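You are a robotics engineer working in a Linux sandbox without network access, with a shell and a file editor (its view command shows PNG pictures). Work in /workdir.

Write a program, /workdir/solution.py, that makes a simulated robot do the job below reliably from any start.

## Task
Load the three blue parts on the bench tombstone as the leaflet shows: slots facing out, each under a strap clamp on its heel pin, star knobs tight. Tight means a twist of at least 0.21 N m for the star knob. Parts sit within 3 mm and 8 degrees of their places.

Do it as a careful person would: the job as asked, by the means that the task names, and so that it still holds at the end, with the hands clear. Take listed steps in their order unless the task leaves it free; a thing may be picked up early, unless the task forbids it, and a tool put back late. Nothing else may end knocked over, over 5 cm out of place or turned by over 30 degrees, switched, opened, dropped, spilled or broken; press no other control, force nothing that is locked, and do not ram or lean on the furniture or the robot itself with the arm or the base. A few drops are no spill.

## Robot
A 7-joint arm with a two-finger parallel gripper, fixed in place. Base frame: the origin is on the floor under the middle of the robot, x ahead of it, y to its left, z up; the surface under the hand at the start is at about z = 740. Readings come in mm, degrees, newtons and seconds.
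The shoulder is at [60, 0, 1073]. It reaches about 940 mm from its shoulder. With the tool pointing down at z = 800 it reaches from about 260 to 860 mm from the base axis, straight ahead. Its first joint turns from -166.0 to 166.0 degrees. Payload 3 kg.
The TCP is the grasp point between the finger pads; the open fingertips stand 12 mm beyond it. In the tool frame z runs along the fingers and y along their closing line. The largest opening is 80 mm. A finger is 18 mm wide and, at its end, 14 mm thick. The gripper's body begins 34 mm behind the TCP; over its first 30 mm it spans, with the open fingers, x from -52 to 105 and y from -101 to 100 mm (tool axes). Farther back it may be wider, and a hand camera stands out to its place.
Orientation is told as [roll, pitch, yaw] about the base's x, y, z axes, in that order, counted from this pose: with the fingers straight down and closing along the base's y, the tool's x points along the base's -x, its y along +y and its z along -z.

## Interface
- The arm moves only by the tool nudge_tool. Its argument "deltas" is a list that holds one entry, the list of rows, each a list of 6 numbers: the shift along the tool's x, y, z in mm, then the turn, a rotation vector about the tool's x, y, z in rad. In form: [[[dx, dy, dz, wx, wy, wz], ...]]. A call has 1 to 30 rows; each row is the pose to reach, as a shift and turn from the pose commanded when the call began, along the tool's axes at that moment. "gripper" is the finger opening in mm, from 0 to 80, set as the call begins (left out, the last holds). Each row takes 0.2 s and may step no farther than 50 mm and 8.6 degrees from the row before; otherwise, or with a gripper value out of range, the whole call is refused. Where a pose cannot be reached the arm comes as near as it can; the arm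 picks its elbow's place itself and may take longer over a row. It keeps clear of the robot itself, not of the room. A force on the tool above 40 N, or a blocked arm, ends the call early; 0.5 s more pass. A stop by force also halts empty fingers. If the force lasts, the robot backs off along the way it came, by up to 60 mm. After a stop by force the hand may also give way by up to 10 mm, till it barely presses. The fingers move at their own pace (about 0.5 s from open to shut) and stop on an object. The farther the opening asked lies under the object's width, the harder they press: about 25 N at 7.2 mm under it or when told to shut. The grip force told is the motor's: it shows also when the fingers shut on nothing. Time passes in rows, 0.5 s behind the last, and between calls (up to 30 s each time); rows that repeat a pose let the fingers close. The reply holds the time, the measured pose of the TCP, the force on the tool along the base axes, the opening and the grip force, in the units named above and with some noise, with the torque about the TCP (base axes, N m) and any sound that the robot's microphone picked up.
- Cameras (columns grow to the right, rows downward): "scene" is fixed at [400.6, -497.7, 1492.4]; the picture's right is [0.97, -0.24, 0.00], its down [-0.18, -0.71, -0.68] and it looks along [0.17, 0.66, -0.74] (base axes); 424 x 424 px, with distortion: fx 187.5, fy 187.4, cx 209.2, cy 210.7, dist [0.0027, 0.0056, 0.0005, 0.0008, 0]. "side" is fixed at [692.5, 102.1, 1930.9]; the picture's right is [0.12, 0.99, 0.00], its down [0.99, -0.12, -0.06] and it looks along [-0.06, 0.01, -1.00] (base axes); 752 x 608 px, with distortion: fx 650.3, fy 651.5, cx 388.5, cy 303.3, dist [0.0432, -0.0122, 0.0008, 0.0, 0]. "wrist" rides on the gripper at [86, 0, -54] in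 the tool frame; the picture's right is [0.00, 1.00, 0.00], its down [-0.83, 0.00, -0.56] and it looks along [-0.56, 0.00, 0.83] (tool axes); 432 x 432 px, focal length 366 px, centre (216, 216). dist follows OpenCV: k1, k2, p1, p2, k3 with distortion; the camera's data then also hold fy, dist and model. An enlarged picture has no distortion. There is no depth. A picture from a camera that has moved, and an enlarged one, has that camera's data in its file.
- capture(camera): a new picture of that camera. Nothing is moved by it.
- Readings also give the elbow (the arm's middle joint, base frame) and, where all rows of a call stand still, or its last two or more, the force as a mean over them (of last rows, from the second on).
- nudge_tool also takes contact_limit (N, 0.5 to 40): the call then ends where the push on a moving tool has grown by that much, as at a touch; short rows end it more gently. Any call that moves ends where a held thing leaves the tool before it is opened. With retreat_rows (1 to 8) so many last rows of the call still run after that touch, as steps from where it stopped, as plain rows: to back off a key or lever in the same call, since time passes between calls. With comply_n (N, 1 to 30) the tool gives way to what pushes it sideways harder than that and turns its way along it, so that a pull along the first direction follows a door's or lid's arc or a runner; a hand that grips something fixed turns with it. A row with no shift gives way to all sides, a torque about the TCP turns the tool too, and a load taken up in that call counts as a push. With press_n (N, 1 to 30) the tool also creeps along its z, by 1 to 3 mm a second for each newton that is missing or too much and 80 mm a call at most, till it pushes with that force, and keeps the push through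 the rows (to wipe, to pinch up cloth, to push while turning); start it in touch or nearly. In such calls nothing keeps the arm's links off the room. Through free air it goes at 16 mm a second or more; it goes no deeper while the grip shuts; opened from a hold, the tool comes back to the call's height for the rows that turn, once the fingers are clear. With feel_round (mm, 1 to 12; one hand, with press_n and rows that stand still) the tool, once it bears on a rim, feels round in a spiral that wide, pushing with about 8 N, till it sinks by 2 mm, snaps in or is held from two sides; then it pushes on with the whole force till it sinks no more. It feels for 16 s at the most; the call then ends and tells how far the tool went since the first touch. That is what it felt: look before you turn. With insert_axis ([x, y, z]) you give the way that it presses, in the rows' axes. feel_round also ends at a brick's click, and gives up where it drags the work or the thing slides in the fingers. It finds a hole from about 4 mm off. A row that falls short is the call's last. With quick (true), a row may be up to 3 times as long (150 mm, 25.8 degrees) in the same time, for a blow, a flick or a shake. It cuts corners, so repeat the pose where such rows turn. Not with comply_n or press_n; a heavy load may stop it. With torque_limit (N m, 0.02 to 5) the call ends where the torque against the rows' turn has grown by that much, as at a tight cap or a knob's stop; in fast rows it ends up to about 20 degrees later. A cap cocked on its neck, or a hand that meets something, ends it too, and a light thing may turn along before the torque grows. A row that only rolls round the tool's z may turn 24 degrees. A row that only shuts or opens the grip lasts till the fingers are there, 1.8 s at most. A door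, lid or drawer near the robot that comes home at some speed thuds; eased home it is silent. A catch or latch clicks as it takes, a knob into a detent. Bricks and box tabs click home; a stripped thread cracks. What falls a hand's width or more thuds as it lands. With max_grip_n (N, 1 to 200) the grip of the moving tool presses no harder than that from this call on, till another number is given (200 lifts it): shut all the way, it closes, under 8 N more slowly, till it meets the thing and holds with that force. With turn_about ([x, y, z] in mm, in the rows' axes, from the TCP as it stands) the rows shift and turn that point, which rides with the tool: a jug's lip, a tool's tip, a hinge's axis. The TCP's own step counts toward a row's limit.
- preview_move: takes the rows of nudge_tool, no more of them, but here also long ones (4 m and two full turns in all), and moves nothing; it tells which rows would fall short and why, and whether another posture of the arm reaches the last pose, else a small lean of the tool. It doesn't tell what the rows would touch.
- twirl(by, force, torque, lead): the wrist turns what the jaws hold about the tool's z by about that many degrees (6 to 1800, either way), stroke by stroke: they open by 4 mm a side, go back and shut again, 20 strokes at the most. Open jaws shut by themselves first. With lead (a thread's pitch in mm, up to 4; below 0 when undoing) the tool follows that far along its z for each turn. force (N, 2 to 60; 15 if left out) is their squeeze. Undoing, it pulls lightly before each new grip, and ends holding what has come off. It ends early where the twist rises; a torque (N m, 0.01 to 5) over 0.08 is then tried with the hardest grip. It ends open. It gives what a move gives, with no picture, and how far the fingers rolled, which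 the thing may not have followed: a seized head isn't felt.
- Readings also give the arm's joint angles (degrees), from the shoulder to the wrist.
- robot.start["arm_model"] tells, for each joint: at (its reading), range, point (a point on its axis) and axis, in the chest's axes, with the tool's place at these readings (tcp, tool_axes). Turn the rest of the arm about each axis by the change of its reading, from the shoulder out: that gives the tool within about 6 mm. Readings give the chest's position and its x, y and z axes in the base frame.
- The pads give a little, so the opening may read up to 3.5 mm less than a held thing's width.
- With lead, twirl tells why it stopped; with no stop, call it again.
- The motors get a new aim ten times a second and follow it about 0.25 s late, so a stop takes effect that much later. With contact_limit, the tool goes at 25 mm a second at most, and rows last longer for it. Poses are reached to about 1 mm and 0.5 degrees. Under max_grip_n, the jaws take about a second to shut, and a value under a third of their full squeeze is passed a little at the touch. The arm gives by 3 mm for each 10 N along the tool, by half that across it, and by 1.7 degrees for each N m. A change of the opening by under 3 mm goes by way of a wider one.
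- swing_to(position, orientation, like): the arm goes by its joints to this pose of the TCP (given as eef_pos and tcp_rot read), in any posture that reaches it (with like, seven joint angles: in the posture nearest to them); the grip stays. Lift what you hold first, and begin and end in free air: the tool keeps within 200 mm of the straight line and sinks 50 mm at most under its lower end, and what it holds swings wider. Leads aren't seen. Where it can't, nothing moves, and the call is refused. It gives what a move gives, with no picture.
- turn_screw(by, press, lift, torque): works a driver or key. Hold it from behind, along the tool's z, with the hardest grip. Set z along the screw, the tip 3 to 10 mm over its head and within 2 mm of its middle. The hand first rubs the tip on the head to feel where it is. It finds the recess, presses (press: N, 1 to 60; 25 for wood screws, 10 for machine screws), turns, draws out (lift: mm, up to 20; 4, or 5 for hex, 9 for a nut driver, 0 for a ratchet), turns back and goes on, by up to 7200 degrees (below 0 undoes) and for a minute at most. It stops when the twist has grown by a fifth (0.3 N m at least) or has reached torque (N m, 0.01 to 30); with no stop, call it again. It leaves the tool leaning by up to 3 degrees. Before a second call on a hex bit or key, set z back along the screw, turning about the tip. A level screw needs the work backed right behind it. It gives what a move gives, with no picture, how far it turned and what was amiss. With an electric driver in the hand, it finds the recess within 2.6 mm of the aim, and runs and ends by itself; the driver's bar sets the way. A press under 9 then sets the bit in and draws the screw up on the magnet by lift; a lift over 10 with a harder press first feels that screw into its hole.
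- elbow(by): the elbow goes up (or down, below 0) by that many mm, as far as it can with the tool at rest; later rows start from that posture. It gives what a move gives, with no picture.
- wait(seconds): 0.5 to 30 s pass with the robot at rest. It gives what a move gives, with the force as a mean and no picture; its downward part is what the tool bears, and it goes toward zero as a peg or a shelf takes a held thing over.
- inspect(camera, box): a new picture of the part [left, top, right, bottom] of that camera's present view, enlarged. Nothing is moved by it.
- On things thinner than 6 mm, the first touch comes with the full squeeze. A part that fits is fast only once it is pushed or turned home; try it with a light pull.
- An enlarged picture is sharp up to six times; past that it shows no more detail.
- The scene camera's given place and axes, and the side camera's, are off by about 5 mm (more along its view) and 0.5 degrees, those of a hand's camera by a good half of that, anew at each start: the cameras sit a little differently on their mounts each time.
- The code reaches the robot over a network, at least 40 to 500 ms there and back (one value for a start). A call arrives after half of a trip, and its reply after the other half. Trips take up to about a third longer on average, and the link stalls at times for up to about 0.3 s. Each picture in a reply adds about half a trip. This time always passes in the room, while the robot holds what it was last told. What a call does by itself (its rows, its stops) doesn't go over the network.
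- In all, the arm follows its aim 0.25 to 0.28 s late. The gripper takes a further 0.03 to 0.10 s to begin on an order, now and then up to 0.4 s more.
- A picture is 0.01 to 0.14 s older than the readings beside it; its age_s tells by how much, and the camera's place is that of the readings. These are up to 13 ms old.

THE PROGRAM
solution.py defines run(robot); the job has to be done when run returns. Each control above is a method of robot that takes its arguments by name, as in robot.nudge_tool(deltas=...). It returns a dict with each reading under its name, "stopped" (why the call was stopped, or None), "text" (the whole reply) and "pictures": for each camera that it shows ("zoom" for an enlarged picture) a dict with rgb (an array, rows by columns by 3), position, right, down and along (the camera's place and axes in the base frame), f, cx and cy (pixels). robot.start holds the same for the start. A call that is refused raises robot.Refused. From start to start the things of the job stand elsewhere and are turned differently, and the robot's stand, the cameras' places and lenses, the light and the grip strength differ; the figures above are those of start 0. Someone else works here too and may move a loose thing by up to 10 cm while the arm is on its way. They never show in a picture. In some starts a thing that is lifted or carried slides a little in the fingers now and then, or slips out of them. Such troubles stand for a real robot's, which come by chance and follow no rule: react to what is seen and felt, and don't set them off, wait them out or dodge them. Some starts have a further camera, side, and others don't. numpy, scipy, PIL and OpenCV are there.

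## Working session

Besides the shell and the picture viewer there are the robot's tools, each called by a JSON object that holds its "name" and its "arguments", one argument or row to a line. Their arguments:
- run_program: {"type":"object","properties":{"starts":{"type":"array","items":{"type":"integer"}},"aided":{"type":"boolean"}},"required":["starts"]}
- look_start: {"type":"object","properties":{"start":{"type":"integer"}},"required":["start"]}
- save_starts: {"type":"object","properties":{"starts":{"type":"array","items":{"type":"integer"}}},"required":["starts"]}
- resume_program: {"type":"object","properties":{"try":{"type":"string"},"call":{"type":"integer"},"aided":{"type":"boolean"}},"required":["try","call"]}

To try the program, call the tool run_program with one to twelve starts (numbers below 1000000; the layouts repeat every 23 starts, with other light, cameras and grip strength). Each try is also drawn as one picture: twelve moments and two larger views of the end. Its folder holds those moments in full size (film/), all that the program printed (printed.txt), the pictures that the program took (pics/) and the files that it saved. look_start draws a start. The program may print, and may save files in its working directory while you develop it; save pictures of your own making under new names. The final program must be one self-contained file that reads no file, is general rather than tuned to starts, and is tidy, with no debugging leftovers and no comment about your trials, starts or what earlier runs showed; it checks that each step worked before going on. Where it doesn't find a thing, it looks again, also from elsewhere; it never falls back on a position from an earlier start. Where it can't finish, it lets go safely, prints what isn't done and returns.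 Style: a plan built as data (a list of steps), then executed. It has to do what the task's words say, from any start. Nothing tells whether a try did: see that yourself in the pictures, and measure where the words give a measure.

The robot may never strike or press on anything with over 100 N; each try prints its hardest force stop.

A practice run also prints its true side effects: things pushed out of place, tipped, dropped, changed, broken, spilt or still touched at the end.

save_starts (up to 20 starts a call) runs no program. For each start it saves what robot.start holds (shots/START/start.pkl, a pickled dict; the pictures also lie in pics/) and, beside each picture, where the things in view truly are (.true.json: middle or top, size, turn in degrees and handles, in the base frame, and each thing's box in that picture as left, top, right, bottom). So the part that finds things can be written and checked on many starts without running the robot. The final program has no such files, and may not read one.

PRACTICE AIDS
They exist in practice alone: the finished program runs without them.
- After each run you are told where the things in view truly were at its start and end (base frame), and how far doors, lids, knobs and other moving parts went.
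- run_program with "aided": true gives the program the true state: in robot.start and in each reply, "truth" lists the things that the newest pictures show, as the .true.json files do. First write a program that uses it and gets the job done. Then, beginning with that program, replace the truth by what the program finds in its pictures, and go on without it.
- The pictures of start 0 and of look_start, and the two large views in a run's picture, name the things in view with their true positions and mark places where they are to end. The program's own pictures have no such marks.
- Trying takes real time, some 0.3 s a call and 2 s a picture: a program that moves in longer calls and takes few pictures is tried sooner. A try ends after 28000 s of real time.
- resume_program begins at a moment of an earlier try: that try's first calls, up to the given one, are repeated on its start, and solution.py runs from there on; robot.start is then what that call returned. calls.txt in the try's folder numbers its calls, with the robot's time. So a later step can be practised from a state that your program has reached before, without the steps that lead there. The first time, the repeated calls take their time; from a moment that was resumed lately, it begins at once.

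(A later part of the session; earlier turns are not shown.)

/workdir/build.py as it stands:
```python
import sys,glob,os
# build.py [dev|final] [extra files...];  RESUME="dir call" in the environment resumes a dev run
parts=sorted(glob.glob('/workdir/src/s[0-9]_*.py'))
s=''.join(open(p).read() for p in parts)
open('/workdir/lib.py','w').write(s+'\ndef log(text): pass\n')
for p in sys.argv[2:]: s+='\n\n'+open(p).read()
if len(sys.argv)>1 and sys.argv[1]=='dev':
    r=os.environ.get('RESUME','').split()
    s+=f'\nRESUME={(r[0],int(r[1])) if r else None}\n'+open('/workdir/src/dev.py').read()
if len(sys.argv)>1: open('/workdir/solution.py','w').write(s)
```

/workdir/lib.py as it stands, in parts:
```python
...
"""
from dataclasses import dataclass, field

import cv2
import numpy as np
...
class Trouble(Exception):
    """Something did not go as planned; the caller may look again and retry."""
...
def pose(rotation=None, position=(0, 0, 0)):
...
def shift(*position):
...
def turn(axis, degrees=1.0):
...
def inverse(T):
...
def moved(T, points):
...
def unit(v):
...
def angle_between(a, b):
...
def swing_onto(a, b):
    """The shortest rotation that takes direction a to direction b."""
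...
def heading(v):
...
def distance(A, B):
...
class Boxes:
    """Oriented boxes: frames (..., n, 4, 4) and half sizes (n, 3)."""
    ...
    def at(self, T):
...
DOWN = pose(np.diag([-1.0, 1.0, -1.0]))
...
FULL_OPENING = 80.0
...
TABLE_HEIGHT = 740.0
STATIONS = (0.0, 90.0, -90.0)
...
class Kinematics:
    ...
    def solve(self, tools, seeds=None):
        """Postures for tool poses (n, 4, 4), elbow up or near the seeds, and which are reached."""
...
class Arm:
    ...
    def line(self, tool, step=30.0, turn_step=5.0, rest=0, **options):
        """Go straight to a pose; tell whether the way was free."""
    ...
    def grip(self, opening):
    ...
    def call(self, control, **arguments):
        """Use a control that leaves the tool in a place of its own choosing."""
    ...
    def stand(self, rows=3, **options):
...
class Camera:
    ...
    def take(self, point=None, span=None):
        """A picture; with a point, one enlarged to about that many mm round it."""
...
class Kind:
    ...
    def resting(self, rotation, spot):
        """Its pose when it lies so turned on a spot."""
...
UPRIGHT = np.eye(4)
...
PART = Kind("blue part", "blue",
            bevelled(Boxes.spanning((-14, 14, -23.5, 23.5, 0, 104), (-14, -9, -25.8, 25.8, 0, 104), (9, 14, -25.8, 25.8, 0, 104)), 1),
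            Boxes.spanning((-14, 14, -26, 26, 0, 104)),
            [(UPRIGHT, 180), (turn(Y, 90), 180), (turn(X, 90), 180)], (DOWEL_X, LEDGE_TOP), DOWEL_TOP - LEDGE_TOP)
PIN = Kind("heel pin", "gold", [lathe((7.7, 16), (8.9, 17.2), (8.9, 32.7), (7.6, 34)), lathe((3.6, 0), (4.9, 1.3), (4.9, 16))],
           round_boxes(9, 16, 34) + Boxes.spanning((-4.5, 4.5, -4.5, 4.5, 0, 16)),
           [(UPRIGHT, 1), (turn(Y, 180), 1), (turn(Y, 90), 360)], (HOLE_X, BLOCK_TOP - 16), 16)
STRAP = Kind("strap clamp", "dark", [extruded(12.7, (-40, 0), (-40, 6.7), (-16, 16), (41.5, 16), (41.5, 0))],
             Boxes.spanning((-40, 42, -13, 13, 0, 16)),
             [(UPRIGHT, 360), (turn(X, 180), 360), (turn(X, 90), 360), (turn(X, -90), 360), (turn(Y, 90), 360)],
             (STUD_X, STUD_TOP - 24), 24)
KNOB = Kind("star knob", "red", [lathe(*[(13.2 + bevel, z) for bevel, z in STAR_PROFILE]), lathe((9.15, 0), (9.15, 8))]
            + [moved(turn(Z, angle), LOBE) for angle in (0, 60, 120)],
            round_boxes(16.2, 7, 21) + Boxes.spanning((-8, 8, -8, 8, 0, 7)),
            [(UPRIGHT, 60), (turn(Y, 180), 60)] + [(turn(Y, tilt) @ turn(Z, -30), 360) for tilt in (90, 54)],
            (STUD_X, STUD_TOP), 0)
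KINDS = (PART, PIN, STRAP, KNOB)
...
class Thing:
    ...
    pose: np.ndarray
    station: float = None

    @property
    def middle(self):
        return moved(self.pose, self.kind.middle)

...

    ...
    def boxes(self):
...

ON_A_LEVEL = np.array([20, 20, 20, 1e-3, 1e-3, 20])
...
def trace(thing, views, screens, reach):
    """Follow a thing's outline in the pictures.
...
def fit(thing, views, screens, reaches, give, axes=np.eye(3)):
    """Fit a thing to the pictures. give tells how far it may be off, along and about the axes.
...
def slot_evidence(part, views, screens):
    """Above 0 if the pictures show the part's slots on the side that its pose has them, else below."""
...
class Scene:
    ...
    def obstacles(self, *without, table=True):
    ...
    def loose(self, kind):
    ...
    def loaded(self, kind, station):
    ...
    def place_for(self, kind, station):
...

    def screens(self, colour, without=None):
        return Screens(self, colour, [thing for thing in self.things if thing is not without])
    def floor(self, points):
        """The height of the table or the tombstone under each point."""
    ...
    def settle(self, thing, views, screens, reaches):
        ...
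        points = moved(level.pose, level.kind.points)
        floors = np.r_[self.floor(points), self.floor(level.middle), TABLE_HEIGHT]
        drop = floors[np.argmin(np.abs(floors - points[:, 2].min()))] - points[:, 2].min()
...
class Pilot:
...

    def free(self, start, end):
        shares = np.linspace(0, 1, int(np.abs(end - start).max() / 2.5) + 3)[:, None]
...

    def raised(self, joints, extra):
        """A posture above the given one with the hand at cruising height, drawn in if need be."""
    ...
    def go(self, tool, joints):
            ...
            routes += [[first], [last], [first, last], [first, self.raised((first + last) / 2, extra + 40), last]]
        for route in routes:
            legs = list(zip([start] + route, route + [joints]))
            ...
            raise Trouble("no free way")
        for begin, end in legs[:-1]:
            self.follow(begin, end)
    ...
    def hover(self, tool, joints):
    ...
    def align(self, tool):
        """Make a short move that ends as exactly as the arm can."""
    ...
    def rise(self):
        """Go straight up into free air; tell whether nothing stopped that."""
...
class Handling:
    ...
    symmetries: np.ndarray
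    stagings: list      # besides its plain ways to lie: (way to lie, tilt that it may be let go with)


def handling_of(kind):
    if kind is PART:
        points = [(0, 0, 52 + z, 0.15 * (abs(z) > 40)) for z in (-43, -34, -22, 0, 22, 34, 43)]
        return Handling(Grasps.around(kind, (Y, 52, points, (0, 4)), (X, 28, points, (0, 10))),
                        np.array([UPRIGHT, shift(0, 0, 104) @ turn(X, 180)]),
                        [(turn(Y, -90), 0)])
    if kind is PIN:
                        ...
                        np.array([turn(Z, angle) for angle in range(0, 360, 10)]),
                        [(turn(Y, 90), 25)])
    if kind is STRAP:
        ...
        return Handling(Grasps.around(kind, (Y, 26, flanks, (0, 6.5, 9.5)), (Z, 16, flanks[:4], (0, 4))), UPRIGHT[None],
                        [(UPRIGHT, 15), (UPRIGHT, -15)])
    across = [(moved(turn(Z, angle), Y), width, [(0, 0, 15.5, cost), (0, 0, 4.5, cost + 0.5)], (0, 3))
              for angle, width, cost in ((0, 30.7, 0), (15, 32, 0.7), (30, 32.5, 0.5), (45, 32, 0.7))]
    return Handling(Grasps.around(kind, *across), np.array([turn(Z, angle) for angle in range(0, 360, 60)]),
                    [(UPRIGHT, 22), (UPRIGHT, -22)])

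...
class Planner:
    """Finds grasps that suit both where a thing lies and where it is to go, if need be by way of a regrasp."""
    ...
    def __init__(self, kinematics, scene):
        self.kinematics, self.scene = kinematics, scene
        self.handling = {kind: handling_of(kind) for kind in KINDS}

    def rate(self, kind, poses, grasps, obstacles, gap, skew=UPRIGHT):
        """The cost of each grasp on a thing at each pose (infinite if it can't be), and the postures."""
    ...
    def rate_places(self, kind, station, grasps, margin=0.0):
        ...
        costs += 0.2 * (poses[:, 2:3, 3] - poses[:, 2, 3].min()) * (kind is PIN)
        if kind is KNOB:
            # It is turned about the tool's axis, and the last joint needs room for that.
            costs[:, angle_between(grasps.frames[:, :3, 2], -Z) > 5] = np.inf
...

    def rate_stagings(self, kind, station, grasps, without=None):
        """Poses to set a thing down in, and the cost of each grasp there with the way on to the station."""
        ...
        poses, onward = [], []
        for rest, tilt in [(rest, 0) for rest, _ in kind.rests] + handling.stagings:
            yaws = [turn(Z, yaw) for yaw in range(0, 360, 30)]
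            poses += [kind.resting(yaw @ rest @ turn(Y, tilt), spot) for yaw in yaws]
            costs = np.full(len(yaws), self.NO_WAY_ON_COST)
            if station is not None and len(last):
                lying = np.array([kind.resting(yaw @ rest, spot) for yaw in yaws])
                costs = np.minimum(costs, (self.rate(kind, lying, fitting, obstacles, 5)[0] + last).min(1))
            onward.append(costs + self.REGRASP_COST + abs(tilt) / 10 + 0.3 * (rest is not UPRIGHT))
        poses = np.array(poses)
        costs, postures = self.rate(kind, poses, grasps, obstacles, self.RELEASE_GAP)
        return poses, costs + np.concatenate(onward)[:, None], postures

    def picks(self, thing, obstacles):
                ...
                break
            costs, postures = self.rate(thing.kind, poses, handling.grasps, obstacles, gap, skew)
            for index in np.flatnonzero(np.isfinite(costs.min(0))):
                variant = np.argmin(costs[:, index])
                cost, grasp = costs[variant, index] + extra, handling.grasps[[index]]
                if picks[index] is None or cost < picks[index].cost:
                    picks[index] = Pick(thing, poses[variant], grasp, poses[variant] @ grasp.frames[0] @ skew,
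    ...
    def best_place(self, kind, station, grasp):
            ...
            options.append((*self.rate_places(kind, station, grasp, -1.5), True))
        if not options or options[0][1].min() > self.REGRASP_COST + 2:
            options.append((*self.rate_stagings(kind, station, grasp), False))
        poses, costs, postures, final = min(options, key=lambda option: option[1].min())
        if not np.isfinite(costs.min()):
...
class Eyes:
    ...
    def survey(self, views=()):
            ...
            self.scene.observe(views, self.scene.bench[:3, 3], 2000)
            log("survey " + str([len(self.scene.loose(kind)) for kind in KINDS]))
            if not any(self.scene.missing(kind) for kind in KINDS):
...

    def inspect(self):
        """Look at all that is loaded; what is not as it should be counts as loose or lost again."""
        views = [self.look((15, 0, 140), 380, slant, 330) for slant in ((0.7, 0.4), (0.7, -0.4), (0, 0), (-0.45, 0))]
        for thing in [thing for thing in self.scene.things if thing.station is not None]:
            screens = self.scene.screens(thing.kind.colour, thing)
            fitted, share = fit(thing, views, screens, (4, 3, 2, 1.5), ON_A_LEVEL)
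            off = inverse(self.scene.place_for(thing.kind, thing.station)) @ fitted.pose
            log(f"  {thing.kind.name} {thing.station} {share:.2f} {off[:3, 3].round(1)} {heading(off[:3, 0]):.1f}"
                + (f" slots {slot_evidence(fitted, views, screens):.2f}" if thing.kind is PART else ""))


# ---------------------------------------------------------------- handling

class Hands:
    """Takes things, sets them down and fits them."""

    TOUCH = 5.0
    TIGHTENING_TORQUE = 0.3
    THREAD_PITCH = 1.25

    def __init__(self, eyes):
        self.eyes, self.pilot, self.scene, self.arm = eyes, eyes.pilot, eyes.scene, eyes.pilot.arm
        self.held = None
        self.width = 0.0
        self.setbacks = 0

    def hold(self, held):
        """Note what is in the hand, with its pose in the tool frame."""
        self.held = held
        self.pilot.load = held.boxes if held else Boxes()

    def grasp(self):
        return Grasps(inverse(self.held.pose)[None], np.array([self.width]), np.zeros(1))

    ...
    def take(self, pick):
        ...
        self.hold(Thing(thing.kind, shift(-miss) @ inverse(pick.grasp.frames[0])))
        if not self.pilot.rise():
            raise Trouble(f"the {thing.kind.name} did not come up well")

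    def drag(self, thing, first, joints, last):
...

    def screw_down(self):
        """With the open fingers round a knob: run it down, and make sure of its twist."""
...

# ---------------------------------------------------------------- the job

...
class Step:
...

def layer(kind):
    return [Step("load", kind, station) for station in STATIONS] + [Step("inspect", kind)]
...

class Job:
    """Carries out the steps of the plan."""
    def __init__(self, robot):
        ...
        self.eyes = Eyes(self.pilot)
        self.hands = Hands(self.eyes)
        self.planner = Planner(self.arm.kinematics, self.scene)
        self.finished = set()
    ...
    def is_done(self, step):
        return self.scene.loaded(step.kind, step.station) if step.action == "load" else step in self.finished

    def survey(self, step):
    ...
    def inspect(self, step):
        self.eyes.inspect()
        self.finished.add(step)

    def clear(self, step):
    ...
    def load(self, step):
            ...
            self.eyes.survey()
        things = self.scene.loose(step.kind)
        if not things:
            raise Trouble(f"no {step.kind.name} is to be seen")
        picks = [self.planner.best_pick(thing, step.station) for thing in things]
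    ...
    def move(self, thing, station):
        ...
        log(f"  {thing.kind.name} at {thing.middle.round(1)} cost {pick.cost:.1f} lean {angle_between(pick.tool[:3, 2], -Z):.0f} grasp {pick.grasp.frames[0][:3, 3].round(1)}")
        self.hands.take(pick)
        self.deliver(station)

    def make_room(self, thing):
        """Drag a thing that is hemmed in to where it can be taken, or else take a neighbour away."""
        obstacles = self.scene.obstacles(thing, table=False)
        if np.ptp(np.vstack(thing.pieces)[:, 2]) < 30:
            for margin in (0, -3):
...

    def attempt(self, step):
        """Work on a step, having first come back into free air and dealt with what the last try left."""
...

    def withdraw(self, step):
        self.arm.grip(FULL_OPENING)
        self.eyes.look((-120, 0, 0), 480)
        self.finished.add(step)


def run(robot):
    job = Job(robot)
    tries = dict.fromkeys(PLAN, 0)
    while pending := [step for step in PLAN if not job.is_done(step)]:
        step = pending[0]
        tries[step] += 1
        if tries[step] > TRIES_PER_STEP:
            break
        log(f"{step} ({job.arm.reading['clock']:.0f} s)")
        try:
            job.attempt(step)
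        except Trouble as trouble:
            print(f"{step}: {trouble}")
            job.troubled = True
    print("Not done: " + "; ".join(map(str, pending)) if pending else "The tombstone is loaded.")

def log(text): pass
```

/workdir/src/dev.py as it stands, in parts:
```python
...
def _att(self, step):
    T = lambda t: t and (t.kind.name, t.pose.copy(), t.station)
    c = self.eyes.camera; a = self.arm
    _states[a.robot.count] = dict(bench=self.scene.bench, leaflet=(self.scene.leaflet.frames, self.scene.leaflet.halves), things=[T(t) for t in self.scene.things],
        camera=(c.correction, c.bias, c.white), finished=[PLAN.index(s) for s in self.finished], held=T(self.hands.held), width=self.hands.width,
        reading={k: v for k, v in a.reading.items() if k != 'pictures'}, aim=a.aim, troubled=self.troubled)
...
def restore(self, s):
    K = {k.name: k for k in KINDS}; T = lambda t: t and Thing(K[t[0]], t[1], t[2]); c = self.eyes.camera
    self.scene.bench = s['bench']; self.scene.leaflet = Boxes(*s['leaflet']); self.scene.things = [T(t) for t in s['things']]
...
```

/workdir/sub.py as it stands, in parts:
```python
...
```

```bash
cd /workdir; export OMP_NUM_THREADS=1 OPENBLAS_NUM_THREADS=1
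python3 - <<'E'
from sub import *
# ---- scene
sub('s4','''[(turn(Y, tilt) @ turn(Z, -30), 360) for tilt in (90, 54)],''','''[(turn(Y, tilt) @ turn(Z, roll), 360) for tilt in (90, 45) for roll in (15, 45)],''')
sub('s4','''self.floor(level.middle), TABLE_HEIGHT]''','''self.floor(level.middle), TABLE_HEIGHT, TABLE_HEIGHT + level.kind.seat[1]]''')
sub('s4','''    def screens(self, colour''','''    def in_the_way(self, station):
        """The loose things that lie where something is to go at a station."""
        places = sum((kind.boxes.at(self.place_for(kind, station)) for kind in KINDS), Boxes())
        return [thing for thing in self.things if thing.station is None and thing.boxes.gaps(places).min() < 12]

    def screens(self, colour''')
# ---- pilot
span('s5','    def free(self, start, end):','    def raised','''    def free(self, start, end, berth):
        shares = np.linspace(0, 1, int(np.abs(end - start).max() / 2.5) + 3)[:, None]
        gaps = self.gaps(start + shares * (end - start))
        return gaps.min() >= min(berth, gaps[0] - 1, gaps[-1] - 1)

''')
span('s5','        for route in routes:','        for begin, end in legs[:-1]','''        for berth, route in product((self.BERTH, self.BERTH / 2), routes):
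            legs = list(zip([start] + route, route + [joints]))
            if all(self.free(*leg, berth) for leg in legs):
                break
        else:
            self.arm.line(shift(40 * Z) @ self.arm.aim, step=5, contact_limit=8)
            self.arm.call("elbow", by=60)
            raise Trouble("no free way")
''')
sub('s1','from dataclasses import dataclass, field\n','from dataclasses import dataclass\nfrom itertools import product\n')
# ---- planner
sub('s6','''              for angle, width, cost in ((0, 30.7, 0), (15, 32, 0.7), (30, 32.5, 0.5), (45, 32, 0.7))]''','''              for angle, width, cost in ((0, 32, 0.3), (15, 31, 0), (30, 32, 0.3), (45, 31, 0))]''')
sub('s6','''            costs = np.full(len(yaws), self.NO_WAY_ON_COST)
''','''            costs = np.full(len(yaws), self.NO_WAY_ON_COST + angle_between(rest[:3, 2], Z) / 10)
''')
sub('s6','''        poses = np.array(poses)
        costs, postures = self.rate(kind, poses, grasps, obstacles, self.RELEASE_GAP)
        return poses, costs + np.concatenate(onward)[:, None], postures
''','''        poses = shift(height * Z) @ np.array(poses)
        costs, postures = self.rate(kind, poses, grasps, obstacles, self.RELEASE_GAP)
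        return poses, costs + np.concatenate(onward)[:, None] + height / 2, postures
''')
sub('s6','''grasps, without=None):''','''grasps, without=None, height=0.0):''')
sub('s6','''        if not options or options[0][1].min() > self.REGRASP_COST + 2:
            options.append((*self.rate_stagings(kind, station, grasp), False))
''','''        for height, bearable in ((0, self.REGRASP_COST + 2), (4, self.NO_WAY_ON_COST), (12, 1000)):
            if all(option[1].min() > bearable for option in options):
                options.append((*self.rate_stagings(kind, station, grasp, height=height), False))
''')
sub('s6','''        self.handling = {kind: handling_of(kind) for kind in KINDS}
''','''        self.handling = {kind: handling_of(kind) for kind in KINDS}
        self.failed_picks = []
''')
sub('s6','''            costs, postures = self.rate(thing.kind, poses, handling.grasps, obstacles, gap, skew)
''','''            costs, postures = self.rate(thing.kind, poses, handling.grasps, obstacles, gap, skew)
            for failed in self.failed_picks:
                apart = inverse(failed) @ poses[:, None] @ handling.grasps.frames @ skew
                costs += 1.5 * ((np.linalg.norm(apart[..., :3, 3], axis=-1) < 10) & (np.trace(apart, 0, -2, -1) > 3.92))
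''')
# ---- eyes
span('s7','    def inspect(self):',None,'''    def inspect(self):
        """Look at all that is loaded; what is not as it should be counts as loose or lost again."""
        views = [self.look((15, 0, 140), 380, slant, 330) for slant in ((0.7, 0.4), (0.7, -0.4), (0, 0), (-0.45, 0))]
        for kind, station in product(KINDS, STATIONS):
            thing, strap = self.scene.loaded(kind, station), self.scene.loaded(STRAP, station)
            if thing is None or kind is PIN and strap:
                continue
            screens = self.scene.screens(kind.colour, thing)
            fitted, share = self.refit(thing, views, screens)
            if kind is PART and slot_evidence(fitted, views, screens) < -0.3:
                fitted.pose = fitted.pose @ turn(Z, 180)
            off = inverse(self.scene.place_for(kind, station)) @ fitted.pose
            log(f"  {kind.name} {station} {share:.2f} {off[:3, 3].round(1)} {heading(off[:3, 0]):.1f}")
            askew = kind in (PART, STRAP) and (np.linalg.norm(off[:2, 3]) > 3 or abs(heading(off[:3, 0])) > 5)
            if share < 0.35:
                self.scene.things.remove(thing)
            elif askew and not self.scene.loaded(KNOB, station):
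                thing.pose, thing.station = fitted.pose, None
            if strap and not self.scene.loaded(kind, station) and kind is PART:
                strap.station = None

    @staticmethod
    def refit(thing, views, screens):
        """Fit a loaded thing, which may have turned on its stud or gone down its thread."""
        changes = {STRAP: [turn(Z, yaw) for yaw in range(12, 360, 12)],
                   KNOB: [shift(0, 0, z) @ turn(Z, yaw) for z in (0, -4, -8) for yaw in (0, 20, 40)]}
        best = (thing, -1.0)
        for change in [UPRIGHT] + changes.get(thing.kind, []):
            if best[1] < 0.55:
                guess = Thing(thing.kind, thing.pose @ change)
                best = max(best, fit(guess, views, screens, (4, 3, 2, 1.5), ON_A_LEVEL), key=lambda result: result[1])
        return best
''')
# ---- hands
sub('s8','''    TIGHTENING_TORQUE = 0.3
    THREAD_PITCH = 1.25
''','')
span('s8','''        if kind is KNOB:
            self.screw_down()''','''        self.pilot.rise()

    def start_thread''','')
span('s8','    def screw_down(self):','# ---------------------------------------------------------------- the job','''    def put_down_here(self):
        """As a last resort, lower the held thing on to whatever is under it."""
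        self.arm.line(shift((TABLE_HEIGHT - self.arm.aim[2, 3]) * Z) @ self.arm.aim, step=4, contact_limit=self.TOUCH)
        self.let_go(self.arm.tool @ self.held.pose)
        self.pilot.rise()


class Wrist:
    """Runs a knob down its thread and tightens it."""

    THREAD_PITCH = 1.25
    TIGHT = 0.22
    OPENING = 48.0
    HIGHEST, LOWEST = 16.0, 8.0     # of the grasp point, over the top of the stud
    WOUND_BACK = -110.0             # the last joint, with room for a long turn

    def __init__(self, pilot):
        self.pilot, self.arm = pilot, pilot.arm

    def screw_down(self, stud):
        tools = np.array([shift(stud + self.HIGHEST * Z) @ turn(Z, yaw) @ DOWN for yaw in range(0, 360, 15)])
        joints, reached = self.arm.kinematics.solve(tools)
        best = np.argmin(np.where(reached, np.abs(joints[:, 6] - self.WOUND_BACK), np.inf))
        self.arm.grip(self.OPENING)
        self.pilot.hover(tools[best], joints[best])
        if not self.arm.line(tools[best], step=5, contact_limit=Hands.TOUCH):
            raise Trouble("something is in the way")
        for _ in range(7):
            self.arm.call("twirl", by=1800, force=15, torque=0.2, lead=self.THREAD_PITCH)
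            log(f"  twirl {self.arm.tool[:3, 3].round(1)} {self.arm.reading['clock']} {self.arm.joints} {self.arm.stopped} {self.arm.reading['fingers rolled']}")
            seated = self.arm.stopped
            self.wind_back(stud, self.LOWEST if seated else self.arm.tool[2, 3] - stud[2])
            if seated and self.tighten():
                self.pilot.rise()
                return
        raise Trouble("the star knob does not come tight")

    def wind_back(self, stud, height):
        """With the fingers open round the knob, roll back and come upright over the stud again."""
        self.arm.grip(self.OPENING)
        place = shift(stud + np.clip(height, self.LOWEST, self.HIGHEST) * Z)
        yaw, angle = heading(self.arm.tool[:3, 1]) - 90, self.arm.joints[6] - self.WOUND_BACK
        for share in (0.5, 1):
            self.arm.line(place @ turn(Z, yaw + share * angle) @ DOWN, turn_step=8)
        self.pilot.align(self.arm.aim)

    def tighten(self):
        """Roll on with the hardest grip, past where the fingers slip; tell whether the knob then bears the twist."""
        self.arm.grip(0)
        if self.arm.opening < 25:
            raise Trouble("the star knob is not on its stud")
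        self.arm.line(self.arm.aim @ turn(Z, 110), turn_step=12)
        twists, tight = [], False
        while len(twists) < 45 and not tight:
            self.arm.line(self.arm.aim @ turn(Z, 2))
            twists.append(self.arm.reading["wrist_torque"][2])
            tight = sum(twists[-5:]) / 5 >= self.TIGHT
        log(f"  twists {twists} grip {self.arm.reading['finger_force']} j7 {self.arm.joints[6]}")
        self.arm.grip(self.OPENING)
        return tight


''')
span('s8','def layer(kind):','class Job:','''PLAN = [Step("survey"),
        *[Step("load", PART, station) for station in STATIONS], Step("inspect", PART), Step("clear"),
        *[Step("load", PIN, station) for station in STATIONS], Step("inspect", PIN),
        *[Step("load", STRAP, station) for station in STATIONS], Step("inspect", STRAP),
        *[Step(action, KNOB, station) for station in STATIONS for action in ("load", "tighten")], Step("inspect", KNOB)]
WIND_UP = [Step("withdraw")]
TRIES_PER_STEP = 14


''')
sub('s8','''        self.hands = Hands(self.eyes)
''','''        self.hands, self.wrist = Hands(self.eyes), Wrist(self.pilot)
''')
sub('s8','''        self.eyes.inspect()
        self.finished.add(step)
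''','''        loaded = [other for other in PLAN if other.action == "load" and self.is_done(other)]
        self.eyes.inspect()
        if not all(map(self.is_done, loaded)):
            raise Trouble("something is not in its place")
        self.finished.add(step)

    def tighten(self, step):
        knob = self.scene.loaded(KNOB, step.station)
        self.wrist.screw_down(self.scene.place_for(KNOB, step.station)[:3, 3])
        self.finished.add(step)
''')
sub('s8','''        knob = self.scene.loaded(KNOB, step.station)
''','')
sub('s8','''        things = self.scene.loose(step.kind)
        if not things:
''','''        for thing in self.scene.in_the_way(step.station):
            return self.move(thing, step.station if thing.kind is step.kind else None)
        things = self.scene.loose(step.kind)
        if not things:
''')
sub('s8','''        self.hands.take(pick)
        self.deliver(station)
''','''        try:
            self.hands.take(pick)
        except Trouble:
            self.planner.failed_picks.append(pick.tool)
            raise
        self.deliver(station)
''')
span('s8','    def attempt(self, step):',None,'''    def withdraw(self, step):
        if self.scene.bench is not None:
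            self.arm.grip(FULL_OPENING)
            self.eyes.look((-60, 0, 100), 420)
        self.finished.add(step)

    def recover(self, step):
        """After trouble, come back into free air; if something fell, see where it went and what it hit."""
        self.arm.stand(2)
        lost = self.hands.held and self.arm.opening < self.hands.width - 6
        if lost:
            self.hands.hold(None)
        self.pilot.rise()
        if (lost or step.action == "tighten") and any(thing.station is not None for thing in self.scene.things):
            self.eyes.inspect()
        if lost:
            self.eyes.survey()

    def attempt(self, step):
        """Work on a step. What is still in the hand goes first: to its station, or else back to the table."""
        if self.troubled:
            self.troubled = False
            self.recover(step)
        elif not self.hands.held:
            getattr(self, step.action)(step)
        else:
            self.hands.setbacks += 1
            if self.hands.setbacks > 5:
                self.hands.put_down_here()
            else:
                self.deliver(step.station if self.hands.held.kind is step.kind and self.hands.setbacks < 3 else None)

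    def execute(self, plan):
        """Work on the first open step of a plan until none is left or one won't succeed; return those left."""
        tries = dict.fromkeys(plan, 0)
        while (pending := [step for step in plan if not self.is_done(step)]) and tries[pending[0]] < TRIES_PER_STEP:
            step = pending[0]
            tries[step] += not self.troubled
            log(f"{step} ({self.arm.reading['clock']:.0f} s)")
            try:
                self.attempt(step)
            except (Trouble, self.arm.robot.Refused) as trouble:
                print(f"{step}: {trouble}")
                tries[step] += 0.5
                self.troubled = True
        return pending


def run(robot):
    job = Job(robot)
    undone = job.execute(PLAN) + job.execute(WIND_UP)
    print("Not done: " + "; ".join(map(str, undone)) if undone else "The tombstone is loaded and the knobs are tight.")
''')
sub('s8',"TRIES_PER_STEP = 14","TRIES_PER_STEP = 16")
s=open('src/dev.py').read().replace("PLAN.index(s) for s in self.finished","PLAN.index(s) for s in self.finished if s in PLAN"); open('src/dev.py','w').write(s)
E
python3 build.py; python3 -c "import lib"; cat t12.py
```

```text
from t9 import *
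def full_scene(n):
    arm,S,V=scene_of(n); S.things=true_things(n)
    K={k.name:k for k in KINDS}
    S.things=[t for t in S.things]
    for name,T in pickle.load(open(f'v/things{n}.pkl','rb')):
        th=Thing(K[name],T)
        if all(np.linalg.norm(th.middle-o.middle)>12 for o in S.things):
            if th.kind is PART and slot_evidence(th,V,S.screens('blue',th))<0: th.pose=th.pose@turn(Z,180)
            S.things.append(th)
    return arm,S
if __name__=='__main__':
  for n in map(int,sys.argv[1:]):
    arm,S=full_scene(n); P=Planner(arm.kinematics,S); t=time.time(); o=[]
    for kind in KINDS:
        for st in (0,90,-90):
            for att in range(4):
                picks=[p for p in (P.best_pick(th,st) for th in S.loose(kind)) if p]
                if not picks:
                    th=S.loose(kind)[0]; o.append(f'!!{kind.name[-5:]} {moved(inverse(S.bench),th.middle).round()} r={np.linalg.norm(th.middle[:2]-[60,0]):.0f}'); S.things.remove(th); S.things.append(Thing(kind,S.place_for(kind,st),st)); break
                p=min(picks,key=lambda p:p.cost); S.things.remove(p.thing)
                T,q,final=P.best_place(kind,st,p.grasp)
                l=lambda T:round(float(angle_between(T[:3,2],-Z)))
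                sk=np.linalg.norm(rotation_vector(inverse(p.pose@p.grasp.frames[0])@p.tool))
                if p.cost>2.5 or not final: o.append(f"{kind.name[-5:]}{'' if final else '>stage'} c={p.cost:.1f} lean {l(p.tool)}>{l(T@p.grasp.frames[0])}"+(f' skew{sk:.0f}' if sk>1 else '')+(f' tilt{angle_between(p.thing.pose[:3,2],Z):.0f}>{angle_between(T[:3,2],Z):.0f}'))
                if not final and kind is PIN and 5<abs(angle_between(T[:3,2],Z)-90)<40: T=kind.resting(swing_onto(T[:3,2],T[:3,2]*[1,1,0])@pose(T[:3,:3]),moved(T,kind.middle)*[1,1,0]+740*Z)
                S.things.append(Thing(kind,T,st if final else None))
                if final: break
    print(n,f'{time.time()-t:.0f}s',' | '.join(o),flush=True)
```

```bash
cd /workdir; export OMP_NUM_THREADS=1 OPENBLAS_NUM_THREADS=1; python3 - <<'E'
from sub import *
sub('s8','''        return self.scene.loaded(step.kind, step.station) if step.action == "load" else step in self.finished
''','''        if step.station is None:
            return step in self.finished
        thing = self.scene.loaded(step.kind, step.station)
        return thing is not None and (step.action == "load" or thing.tight)
''')
sub('s8','''[:3, 3])
        self.finished.add(step)
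''','''[:3, 3])
        self.scene.loaded(KNOB, step.station).tight = True
''')
sub('s4','''    station: float = None

''','''    station: float = None
    tight: bool = False

''')
sub('s8','''            tries[step] += not self.troubled
''','''            tries[step] += 1
''')
sub('s8','''                tries[step] += 0.5
''','')
sub('s8',"TRIES_PER_STEP = 16","TRIES_PER_STEP = 24")
s=open('src/dev.py').read().replace("t.pose.copy(), t.station)","t.pose.copy(), t.station, t.tight)").replace("Thing(K[t[0]], t[1], t[2])","Thing(K[t[0]], *t[1:])"); open('src/dev.py','w').write(s)
E
python3 build.py; cat > t30.py <<'E'
"""Dry run: drop one thing at random near where it lay, and see whether the planner gets it to its station."""
from t12 import *
import lib, copy
from mont import mont
def settle(kind,T):
    rests=[r for r,_ in kind.rests]+([turn(Y,-90),turn(X,-90),turn(X,180)] if kind is PART else [])
    up=T[2,:3]
    if kind in(PIN,KNOB):
        tilt=angle_between(up,Z); t=min((0,90,180),key=lambda a:abs(a-tilt)); h=unit(up*[1,1,0]+1e-9*X); want=h*np.sin(np.radians(t))+Z*np.cos(np.radians(t))
    else: want=min((r[2,:3] for r in rests),key=lambda u:angle_between(u,up))
    R=pose(T[:3,:3])@swing_onto(want,up)
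    return kind.resting(R,moved(T,kind.middle)*[1,1,0]+740*Z)
class Dry(Job):
    def __init__(s,arm,S):
        s.scene=S; s.planner=Planner(arm.kinematics,S); s.eyes=s.hands=s; s.o=[]; s.finished=set()
    def examine(s,*a): pass
    def survey(s,*a): pass
    def take(s,p): s.scene.things.remove(p.thing); s.p=p
    def drag(s,th,a,q,b): th.pose=settle(th.kind,b@inverse(a)@th.pose); s.o.append(f'drag{distance(a,b):.0f}')
    def deliver(s,st):
        p=s.p; k=p.thing.kind; T,q,final=s.planner.best_place(k,st,p.grasp); l=lambda T:round(float(angle_between(T[:3,2],-Z)))
        s.o.append(f"{k.name[-5:] if st is None else ''}[{l(p.tool)}>{l(T@p.grasp.frames[0])} t{angle_between(p.thing.pose[:3,2],Z):.0f}>{angle_between(T[:3,2],Z):.0f}]")
        s.scene.things.append(Thing(k,T if final else settle(k,T),st if final else None))
def case(seed,free=False,kind=None,ri=None):
    g=np.random.default_rng(seed); n=int(g.integers(23)); arm,S=full_scene(n)
    kind=kind or KINDS[g.integers(4)]; 
    for k in KINDS[:KINDS.index(kind)]:
        for th,st in zip(S.loose(k),STATIONS): th.pose=S.place_for(k,st); th.station=st
    L=S.loose(kind); th=L[g.integers(3)]; done=int(g.integers(3))
    for o,st in zip([o for o in L if o is not th][:done],STATIONS): o.pose=S.place_for(kind,st); o.station=st
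    ri=int(g.integers(len(kind.rests))) if ri is None else ri
    if kind is STRAP and ri==4 and not free: ri=1
    rest=kind.rests[ri][0]@(turn(Z,180) if kind is PART and g.random()<.5 else UPRIGHT); ob=S.obstacles(th,table=False); m=th.middle
    while 1:
        spot=np.r_[m[:2]+g.normal(0,70,2),740] if not free else Planner.free_spot(type('P',(),dict(scene=S,kinematics=arm.kinematics)),th)
        T=kind.resting(turn(Z,g.uniform(0,360))@rest,spot)
        if kind.boxes.at(T).gaps(ob).min()>0: break
    th.pose=T
    for o in S.loose(kind):
        if o is not th: o.station=999.
    return n,arm,S,kind,th,ri,STATIONS[done]
def one(seed,**kw):
    n,arm,S,kind,th,ri,st=case(seed,**kw); J=Dry(arm,S); step=Step('load',kind,st); where=moved(inverse(S.bench),th.middle).round(); r=np.linalg.norm(th.middle[:2]-[60,0]); t=time.time(); ok='FAIL loop'
    try:
        for _ in range(8):
            J.load(step)
            if J.is_done(step): ok='ok'; break
    except Trouble as e: ok='FAIL '+str(e)
    print(seed,f'L{n}',kind.name[-5:],'rest',ri,where[:2],f'r{r:.0f} {time.time()-t:.0f}s',ok,' '.join(J.o),flush=True)
if __name__=='__main__':
    if sys.argv[1]=='free':
        for k in KINDS:
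            for ri in range(len(k.rests)): one(ri,free=True,kind=k,ri=ri)
    else:
        for s in (range(*map(int,sys.argv[1].split(':'))) if ':' in sys.argv[1] else map(int,sys.argv[1:])): one(s)
E
python3 t30.py free
```

```text
0 L19  part rest 0 [-300.  320.] r518 1s ok [7>8 t0>0]
1 L10  part rest 1 [-300.  320.] r518 3s ok [30>60 t90>0] [8>8 t0>180]
2 L19  part rest 2 [-300.  320.] r518 5s ok [45>45 t90>0] [8>8 t0>180]
0 L19 l pin rest 0 [-300.  320.] r518 7s ok [0>0 t0>0]
1 L10 l pin rest 1 [-300.  320.] r518 10s ok [22>43 t180>115] [38>52 t90>0]
2 L19 l pin rest 2 [-300.  320.] r518 4s ok [45>45 t90>0]
0 L19 clamp rest 0 [-300.  320.] r518 0s ok [0>0 t0>0]
1 L10 clamp rest 1 [-300.  320.] r518 4s ok [23>68 t180>90] [60>30 t90>0]
2 L19 clamp rest 2 [-300.  320.] r518 5s ok [38>52 t90>90] [52>38 t90>0]
3 L18 clamp rest 3 [-300. -520.] r519 5s ok [23>68 t90>90] [60>30 t90>0]
4 L16 clamp rest 4 [-280.  340.] r519 0s ok [60>30 t90>0]
0 L19  knob rest 0 [-300.  320.] r518 2s ok [0>0 t0>0]
1 L10  knob rest 1 [-300.  320.] r518 41s FAIL loop [0>0 t180>180] [0>0 t180>180] [0>0 t180>180] [0>0 t180>180] [0>0 t180>180] [0>0 t180>180] [0>0 t180>180] [0>0 t180>180]
2 L19  knob rest 2 [-300.  320.] r518 3s FAIL the star knob cannot be reached 
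3 L18  knob rest 3 [-300. -520.] r519 5s ok [30>39 t90>22] [0>0 t0>0]
4 L16  knob rest 4 [-220. -520.] r520 1s ok [45>0 t45>0]
5 L15  knob rest 5 [-300.  320.] r519 1s ok [45>0 t45>0]
```

```bash
cd /workdir; export OMP_NUM_THREADS=1 OPENBLAS_NUM_THREADS=1; python3 - <<'E'
from sub import *
sub('s4','for roll in (15, 45)]','for roll in (-15, -45)]')
sub('s6','yaw @ rest @ turn(Y, tilt)','yaw @ turn(Y, tilt) @ rest')
sub('s6','''                    [(UPRIGHT, 22), (UPRIGHT, -22)])''','''                    [(turn(Y, lying) @ turn(Z, roll), tilt) for lying, tilt in ((0, 23), (90, 16)) for roll in (-15, -45)])''')
sub('s6','''abs(tilt) / 10 + 0.3 * (rest is not UPRIGHT))''','''abs(tilt) / 10 + 0.3 * (rest[2, 2] < 0.9))''')
E
python3 build.py; cat > t31.py <<'E'
from t30 import *
for ri in range(1,4):
  for s in range(3): one(s,free=True,kind=KNOB,ri=ri)
E
python3 t31.py
```

```text
0 L19  knob rest 1 [-300.  320.] r518 14s ok [30>44 t180>106] [22>23 t90>45] [0>0 t0>0]
1 L10  knob rest 1 [-300.  320.] r518 11s ok [30>44 t180>106] [22>23 t90>45] [0>0 t0>0]
2 L19  knob rest 1 [-300.  320.] r518 15s ok [30>44 t180>106] [22>23 t90>45] [0>0 t0>0]
0 L19  knob rest 2 [-300.  320.] r518 7s ok [22>23 t90>45] [0>0 t0>0]
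1 L10  knob rest 2 [-300.  320.] r518 5s ok [22>23 t90>45] [0>0 t0>0]
2 L19  knob rest 2 [-300.  320.] r518 7s ok [22>23 t90>45] [0>0 t0>0]
0 L19  knob rest 3 [-300.  320.] r518 41s FAIL loop [22>23 t90>45] [22>23 t90>45] [22>23 t90>45] [22>23 t90>45] [22>23 t90>45] [22>23 t90>45] [22>23 t90>45] [22>23 t90>45]
1 L10  knob rest 3 [-300.  320.] r518 33s FAIL loop [22>23 t90>45] [22>23 t90>45] [22>23 t90>45] [22>23 t90>45] [22>23 t90>45] [22>23 t90>45] [22>23 t90>45] [22>23 t90>45]
2 L19  knob rest 3 [-300.  320.] r518 42s FAIL loop [22>23 t90>45] [22>23 t90>45] [22>23 t90>45] [22>23 t90>45] [22>23 t90>45] [22>23 t90>45] [22>23 t90>45] [22>23 t90>45]
```

```bash
cd /workdir; export OMP_NUM_THREADS=1 OPENBLAS_NUM_THREADS=1; python3 - <<'E'
from sub import *
sub('s6','''    stagings: list      # besides its plain ways to lie: (way to lie, tilt that it may be let go with)''','''    stagings: list      # (way to lie, tilt that it may be let go with)''')
sub('s6','''def handling_of(kind):
''','''def handling_of(kind):
    plain = [(rest, 0) for rest, _ in kind.rests]
''')
sub('s6','[(turn(Y, -90), 0)])','plain + [(turn(Y, -90), 0)])')
sub('s6','[(turn(Y, 90), 25)])','plain + [(turn(Y, 90), 25)])')
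sub('s6','[(UPRIGHT, 15), (UPRIGHT, -15)])','plain + [(UPRIGHT, 15), (UPRIGHT, -15)])')
sub('s6','''[(turn(Y, lying) @ turn(Z, roll), tilt) for lying, tilt in ((0, 23), (90, 16)) for roll in (-15, -45)])''','''plain[:4] + [(turn(Y, lying) @ turn(Z, roll), tilt) for lying, tilt in ((0, 23), (90, 16)) for roll in (-15, -45)])''')
sub('s6','in [(rest, 0) for rest, _ in kind.rests] + handling.stagings:','in handling.stagings:')
E
python3 build.py; python3 t31.py; (python3 t30.py 100:140 > v/d1.txt & python3 t30.py 140:180 > v/d2.txt; wait); cat v/d1.txt v/d2.txt | grep -c ok;  cat v/d1.txt v/d2.txt | grep FAIL | cut -c1-220
```

```text
0 L19  knob rest 1 [-300.  320.] r518 16s ok [30>44 t180>106] [30>37 t90>23] [0>0 t0>0]
1 L10  knob rest 1 [-300.  320.] r518 12s ok [30>44 t180>106] [30>37 t90>23] [0>0 t0>0]
2 L19  knob rest 1 [-300.  320.] r518 16s ok [30>44 t180>106] [30>37 t90>23] [0>0 t0>0]
0 L19  knob rest 2 [-300.  320.] r518 7s ok [30>37 t90>23] [0>0 t0>0]
1 L10  knob rest 2 [-300.  320.] r518 5s ok [30>37 t90>23] [0>0 t0>0]
2 L19  knob rest 2 [-300.  320.] r518 7s ok [30>37 t90>23] [0>0 t0>0]
0 L19  knob rest 3 [-300.  320.] r518 7s ok [30>37 t90>23] [0>0 t0>0]
1 L10  knob rest 3 [-300.  320.] r518 5s ok [30>37 t90>23] [0>0 t0>0]
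2 L19  knob rest 3 [-300.  320.] r518 8s ok [30>37 t90>23] [0>0 t0>0]
Still running in the background as job /tmp/bash_jobs.1000/61630c965e5b (pid 4990).
```

```bash
cd /workdir; export OMP_NUM_THREADS=1 OPENBLAS_NUM_THREADS=1; cat > x2.py <<'E'
# development only: fewer knobs tightened, and drops of my own making
P_DROP=0.15
TIGHTEN=(0.0,)
PLAN[:]=[s for s in PLAN if s.action!='tighten' or s.station in TIGHTEN]
_take=Hands.take
def _take2(self,pick):
    _take(self,pick)
    g=np.random.default_rng(int(self.arm.reading['clock']*10))
    if g.random()<P_DROP:
        log('  INJECTED DROP')
        self.arm.line(self.arm.aim@turn(Y,g.uniform(-20,20))@turn(X,g.uniform(-8,8)))
        self.arm.grip(80); self.arm.grip(0)
        raise Trouble('injected drop')
Hands.take=_take2
E
python3 - <<'E'
from sub import *
sub('s7','''            log("survey " + str([len(self.scene.loose(kind)) for kind in KINDS]))''','''            log("survey " + " | ".join(f"{t.kind.name[-4:]} {t.middle.round().astype(int)} {angle_between(t.pose[:3, 2], Z):.0f}" for t in self.scene.things if t.station is None))''')
E
python3 build.py dev x2.py; cat v/d1.txt v/d2.txt | wc -l;  cat v/d1.txt v/d2.txt | grep FAIL | cut -c1-220
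```

```text
74
101 L7  knob rest 0 [ 200. -423.] r916 1s FAIL the star knob cannot be reached 
103 L12 l pin rest 2 [-154. -539.] r692 68s FAIL loop [0>0 t90>90] [0>0 t90>90] [0>0 t90>90] [0>0 t90>90] [0>0 t90>90] [0>0 t90>90] [0>0 t90>90] [0>0 t90>90]
111 L10  part rest 2 [225. 393.] r958 1s FAIL the blue part cannot be reached 
112 L4  part rest 1 [ 37. 583.] r934 1s FAIL the blue part cannot be reached 
113 L6  part rest 2 [287. 536.] r1033 2s FAIL the blue part cannot be reached 
119 L9  knob rest 3 [114. -97.] r659 0s FAIL the star knob cannot be reached 
129 L12 l pin rest 2 [ -83. -515.] r723 68s FAIL loop [0>0 t90>90] [0>0 t90>90] [0>0 t90>90] [0>0 t90>90] [0>0 t90>90] [0>0 t90>90] [0>0 t90>90] [0>0 t90>90]
137 L11  knob rest 5 [148. -79.] r698 0s FAIL the star knob cannot be reached 
139 L10 l pin rest 1 [ 111. -209.] r708 53s FAIL loop [15>15 t180>180] [0>0 t180>180] [0>0 t180>180] [0>0 t180>180] [0>0 t180>180] [0>0 t180>180] [0>0 t180>180] [0>0 t180>180]
147 L1  knob rest 3 [174. -43.] r817 0s FAIL the star knob cannot be reached 
155 L2 l pin rest 1 [116. 140.] r722 82s FAIL loop [15>15 t180>180] [0>0 t180>180] [0>0 t180>180] [0>0 t180>180] [0>0 t180>180] [0>0 t180>180] [0>0 t180>180] [0>0 t180>180]
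157 L0 l pin rest 1 [ 205. -323.] r823 82s FAIL loop [15>15 t180>180] [0>0 t180>180] [0>0 t180>180] [0>0 t180>180] [0>0 t180>180] [0>0 t180>180] [0>0 t180>180] [0>0 t180>180]
161 L22 l pin rest 1 [-135.  -90.] r425 77s FAIL loop [0>0 t180>180] [0>0 t180>180] [0>0 t180>180] [0>0 t180>180] [0>0 t180>180] [0>0 t180>180] [0>0 t180>180] [0>0 t180>180]
165 L13 l pin rest 1 [204. -21.] r745 68s FAIL loop [0>0 t180>180] [0>0 t180>180] [0>0 t180>180] [0>0 t180>180] [0>0 t180>180] [0>0 t180>180] [0>0 t180>180] [0>0 t180>180]
168 L8 l pin rest 1 [246.  90.] r892 1s FAIL the heel pin cannot be reached  knob[7>7 t0>0]
```

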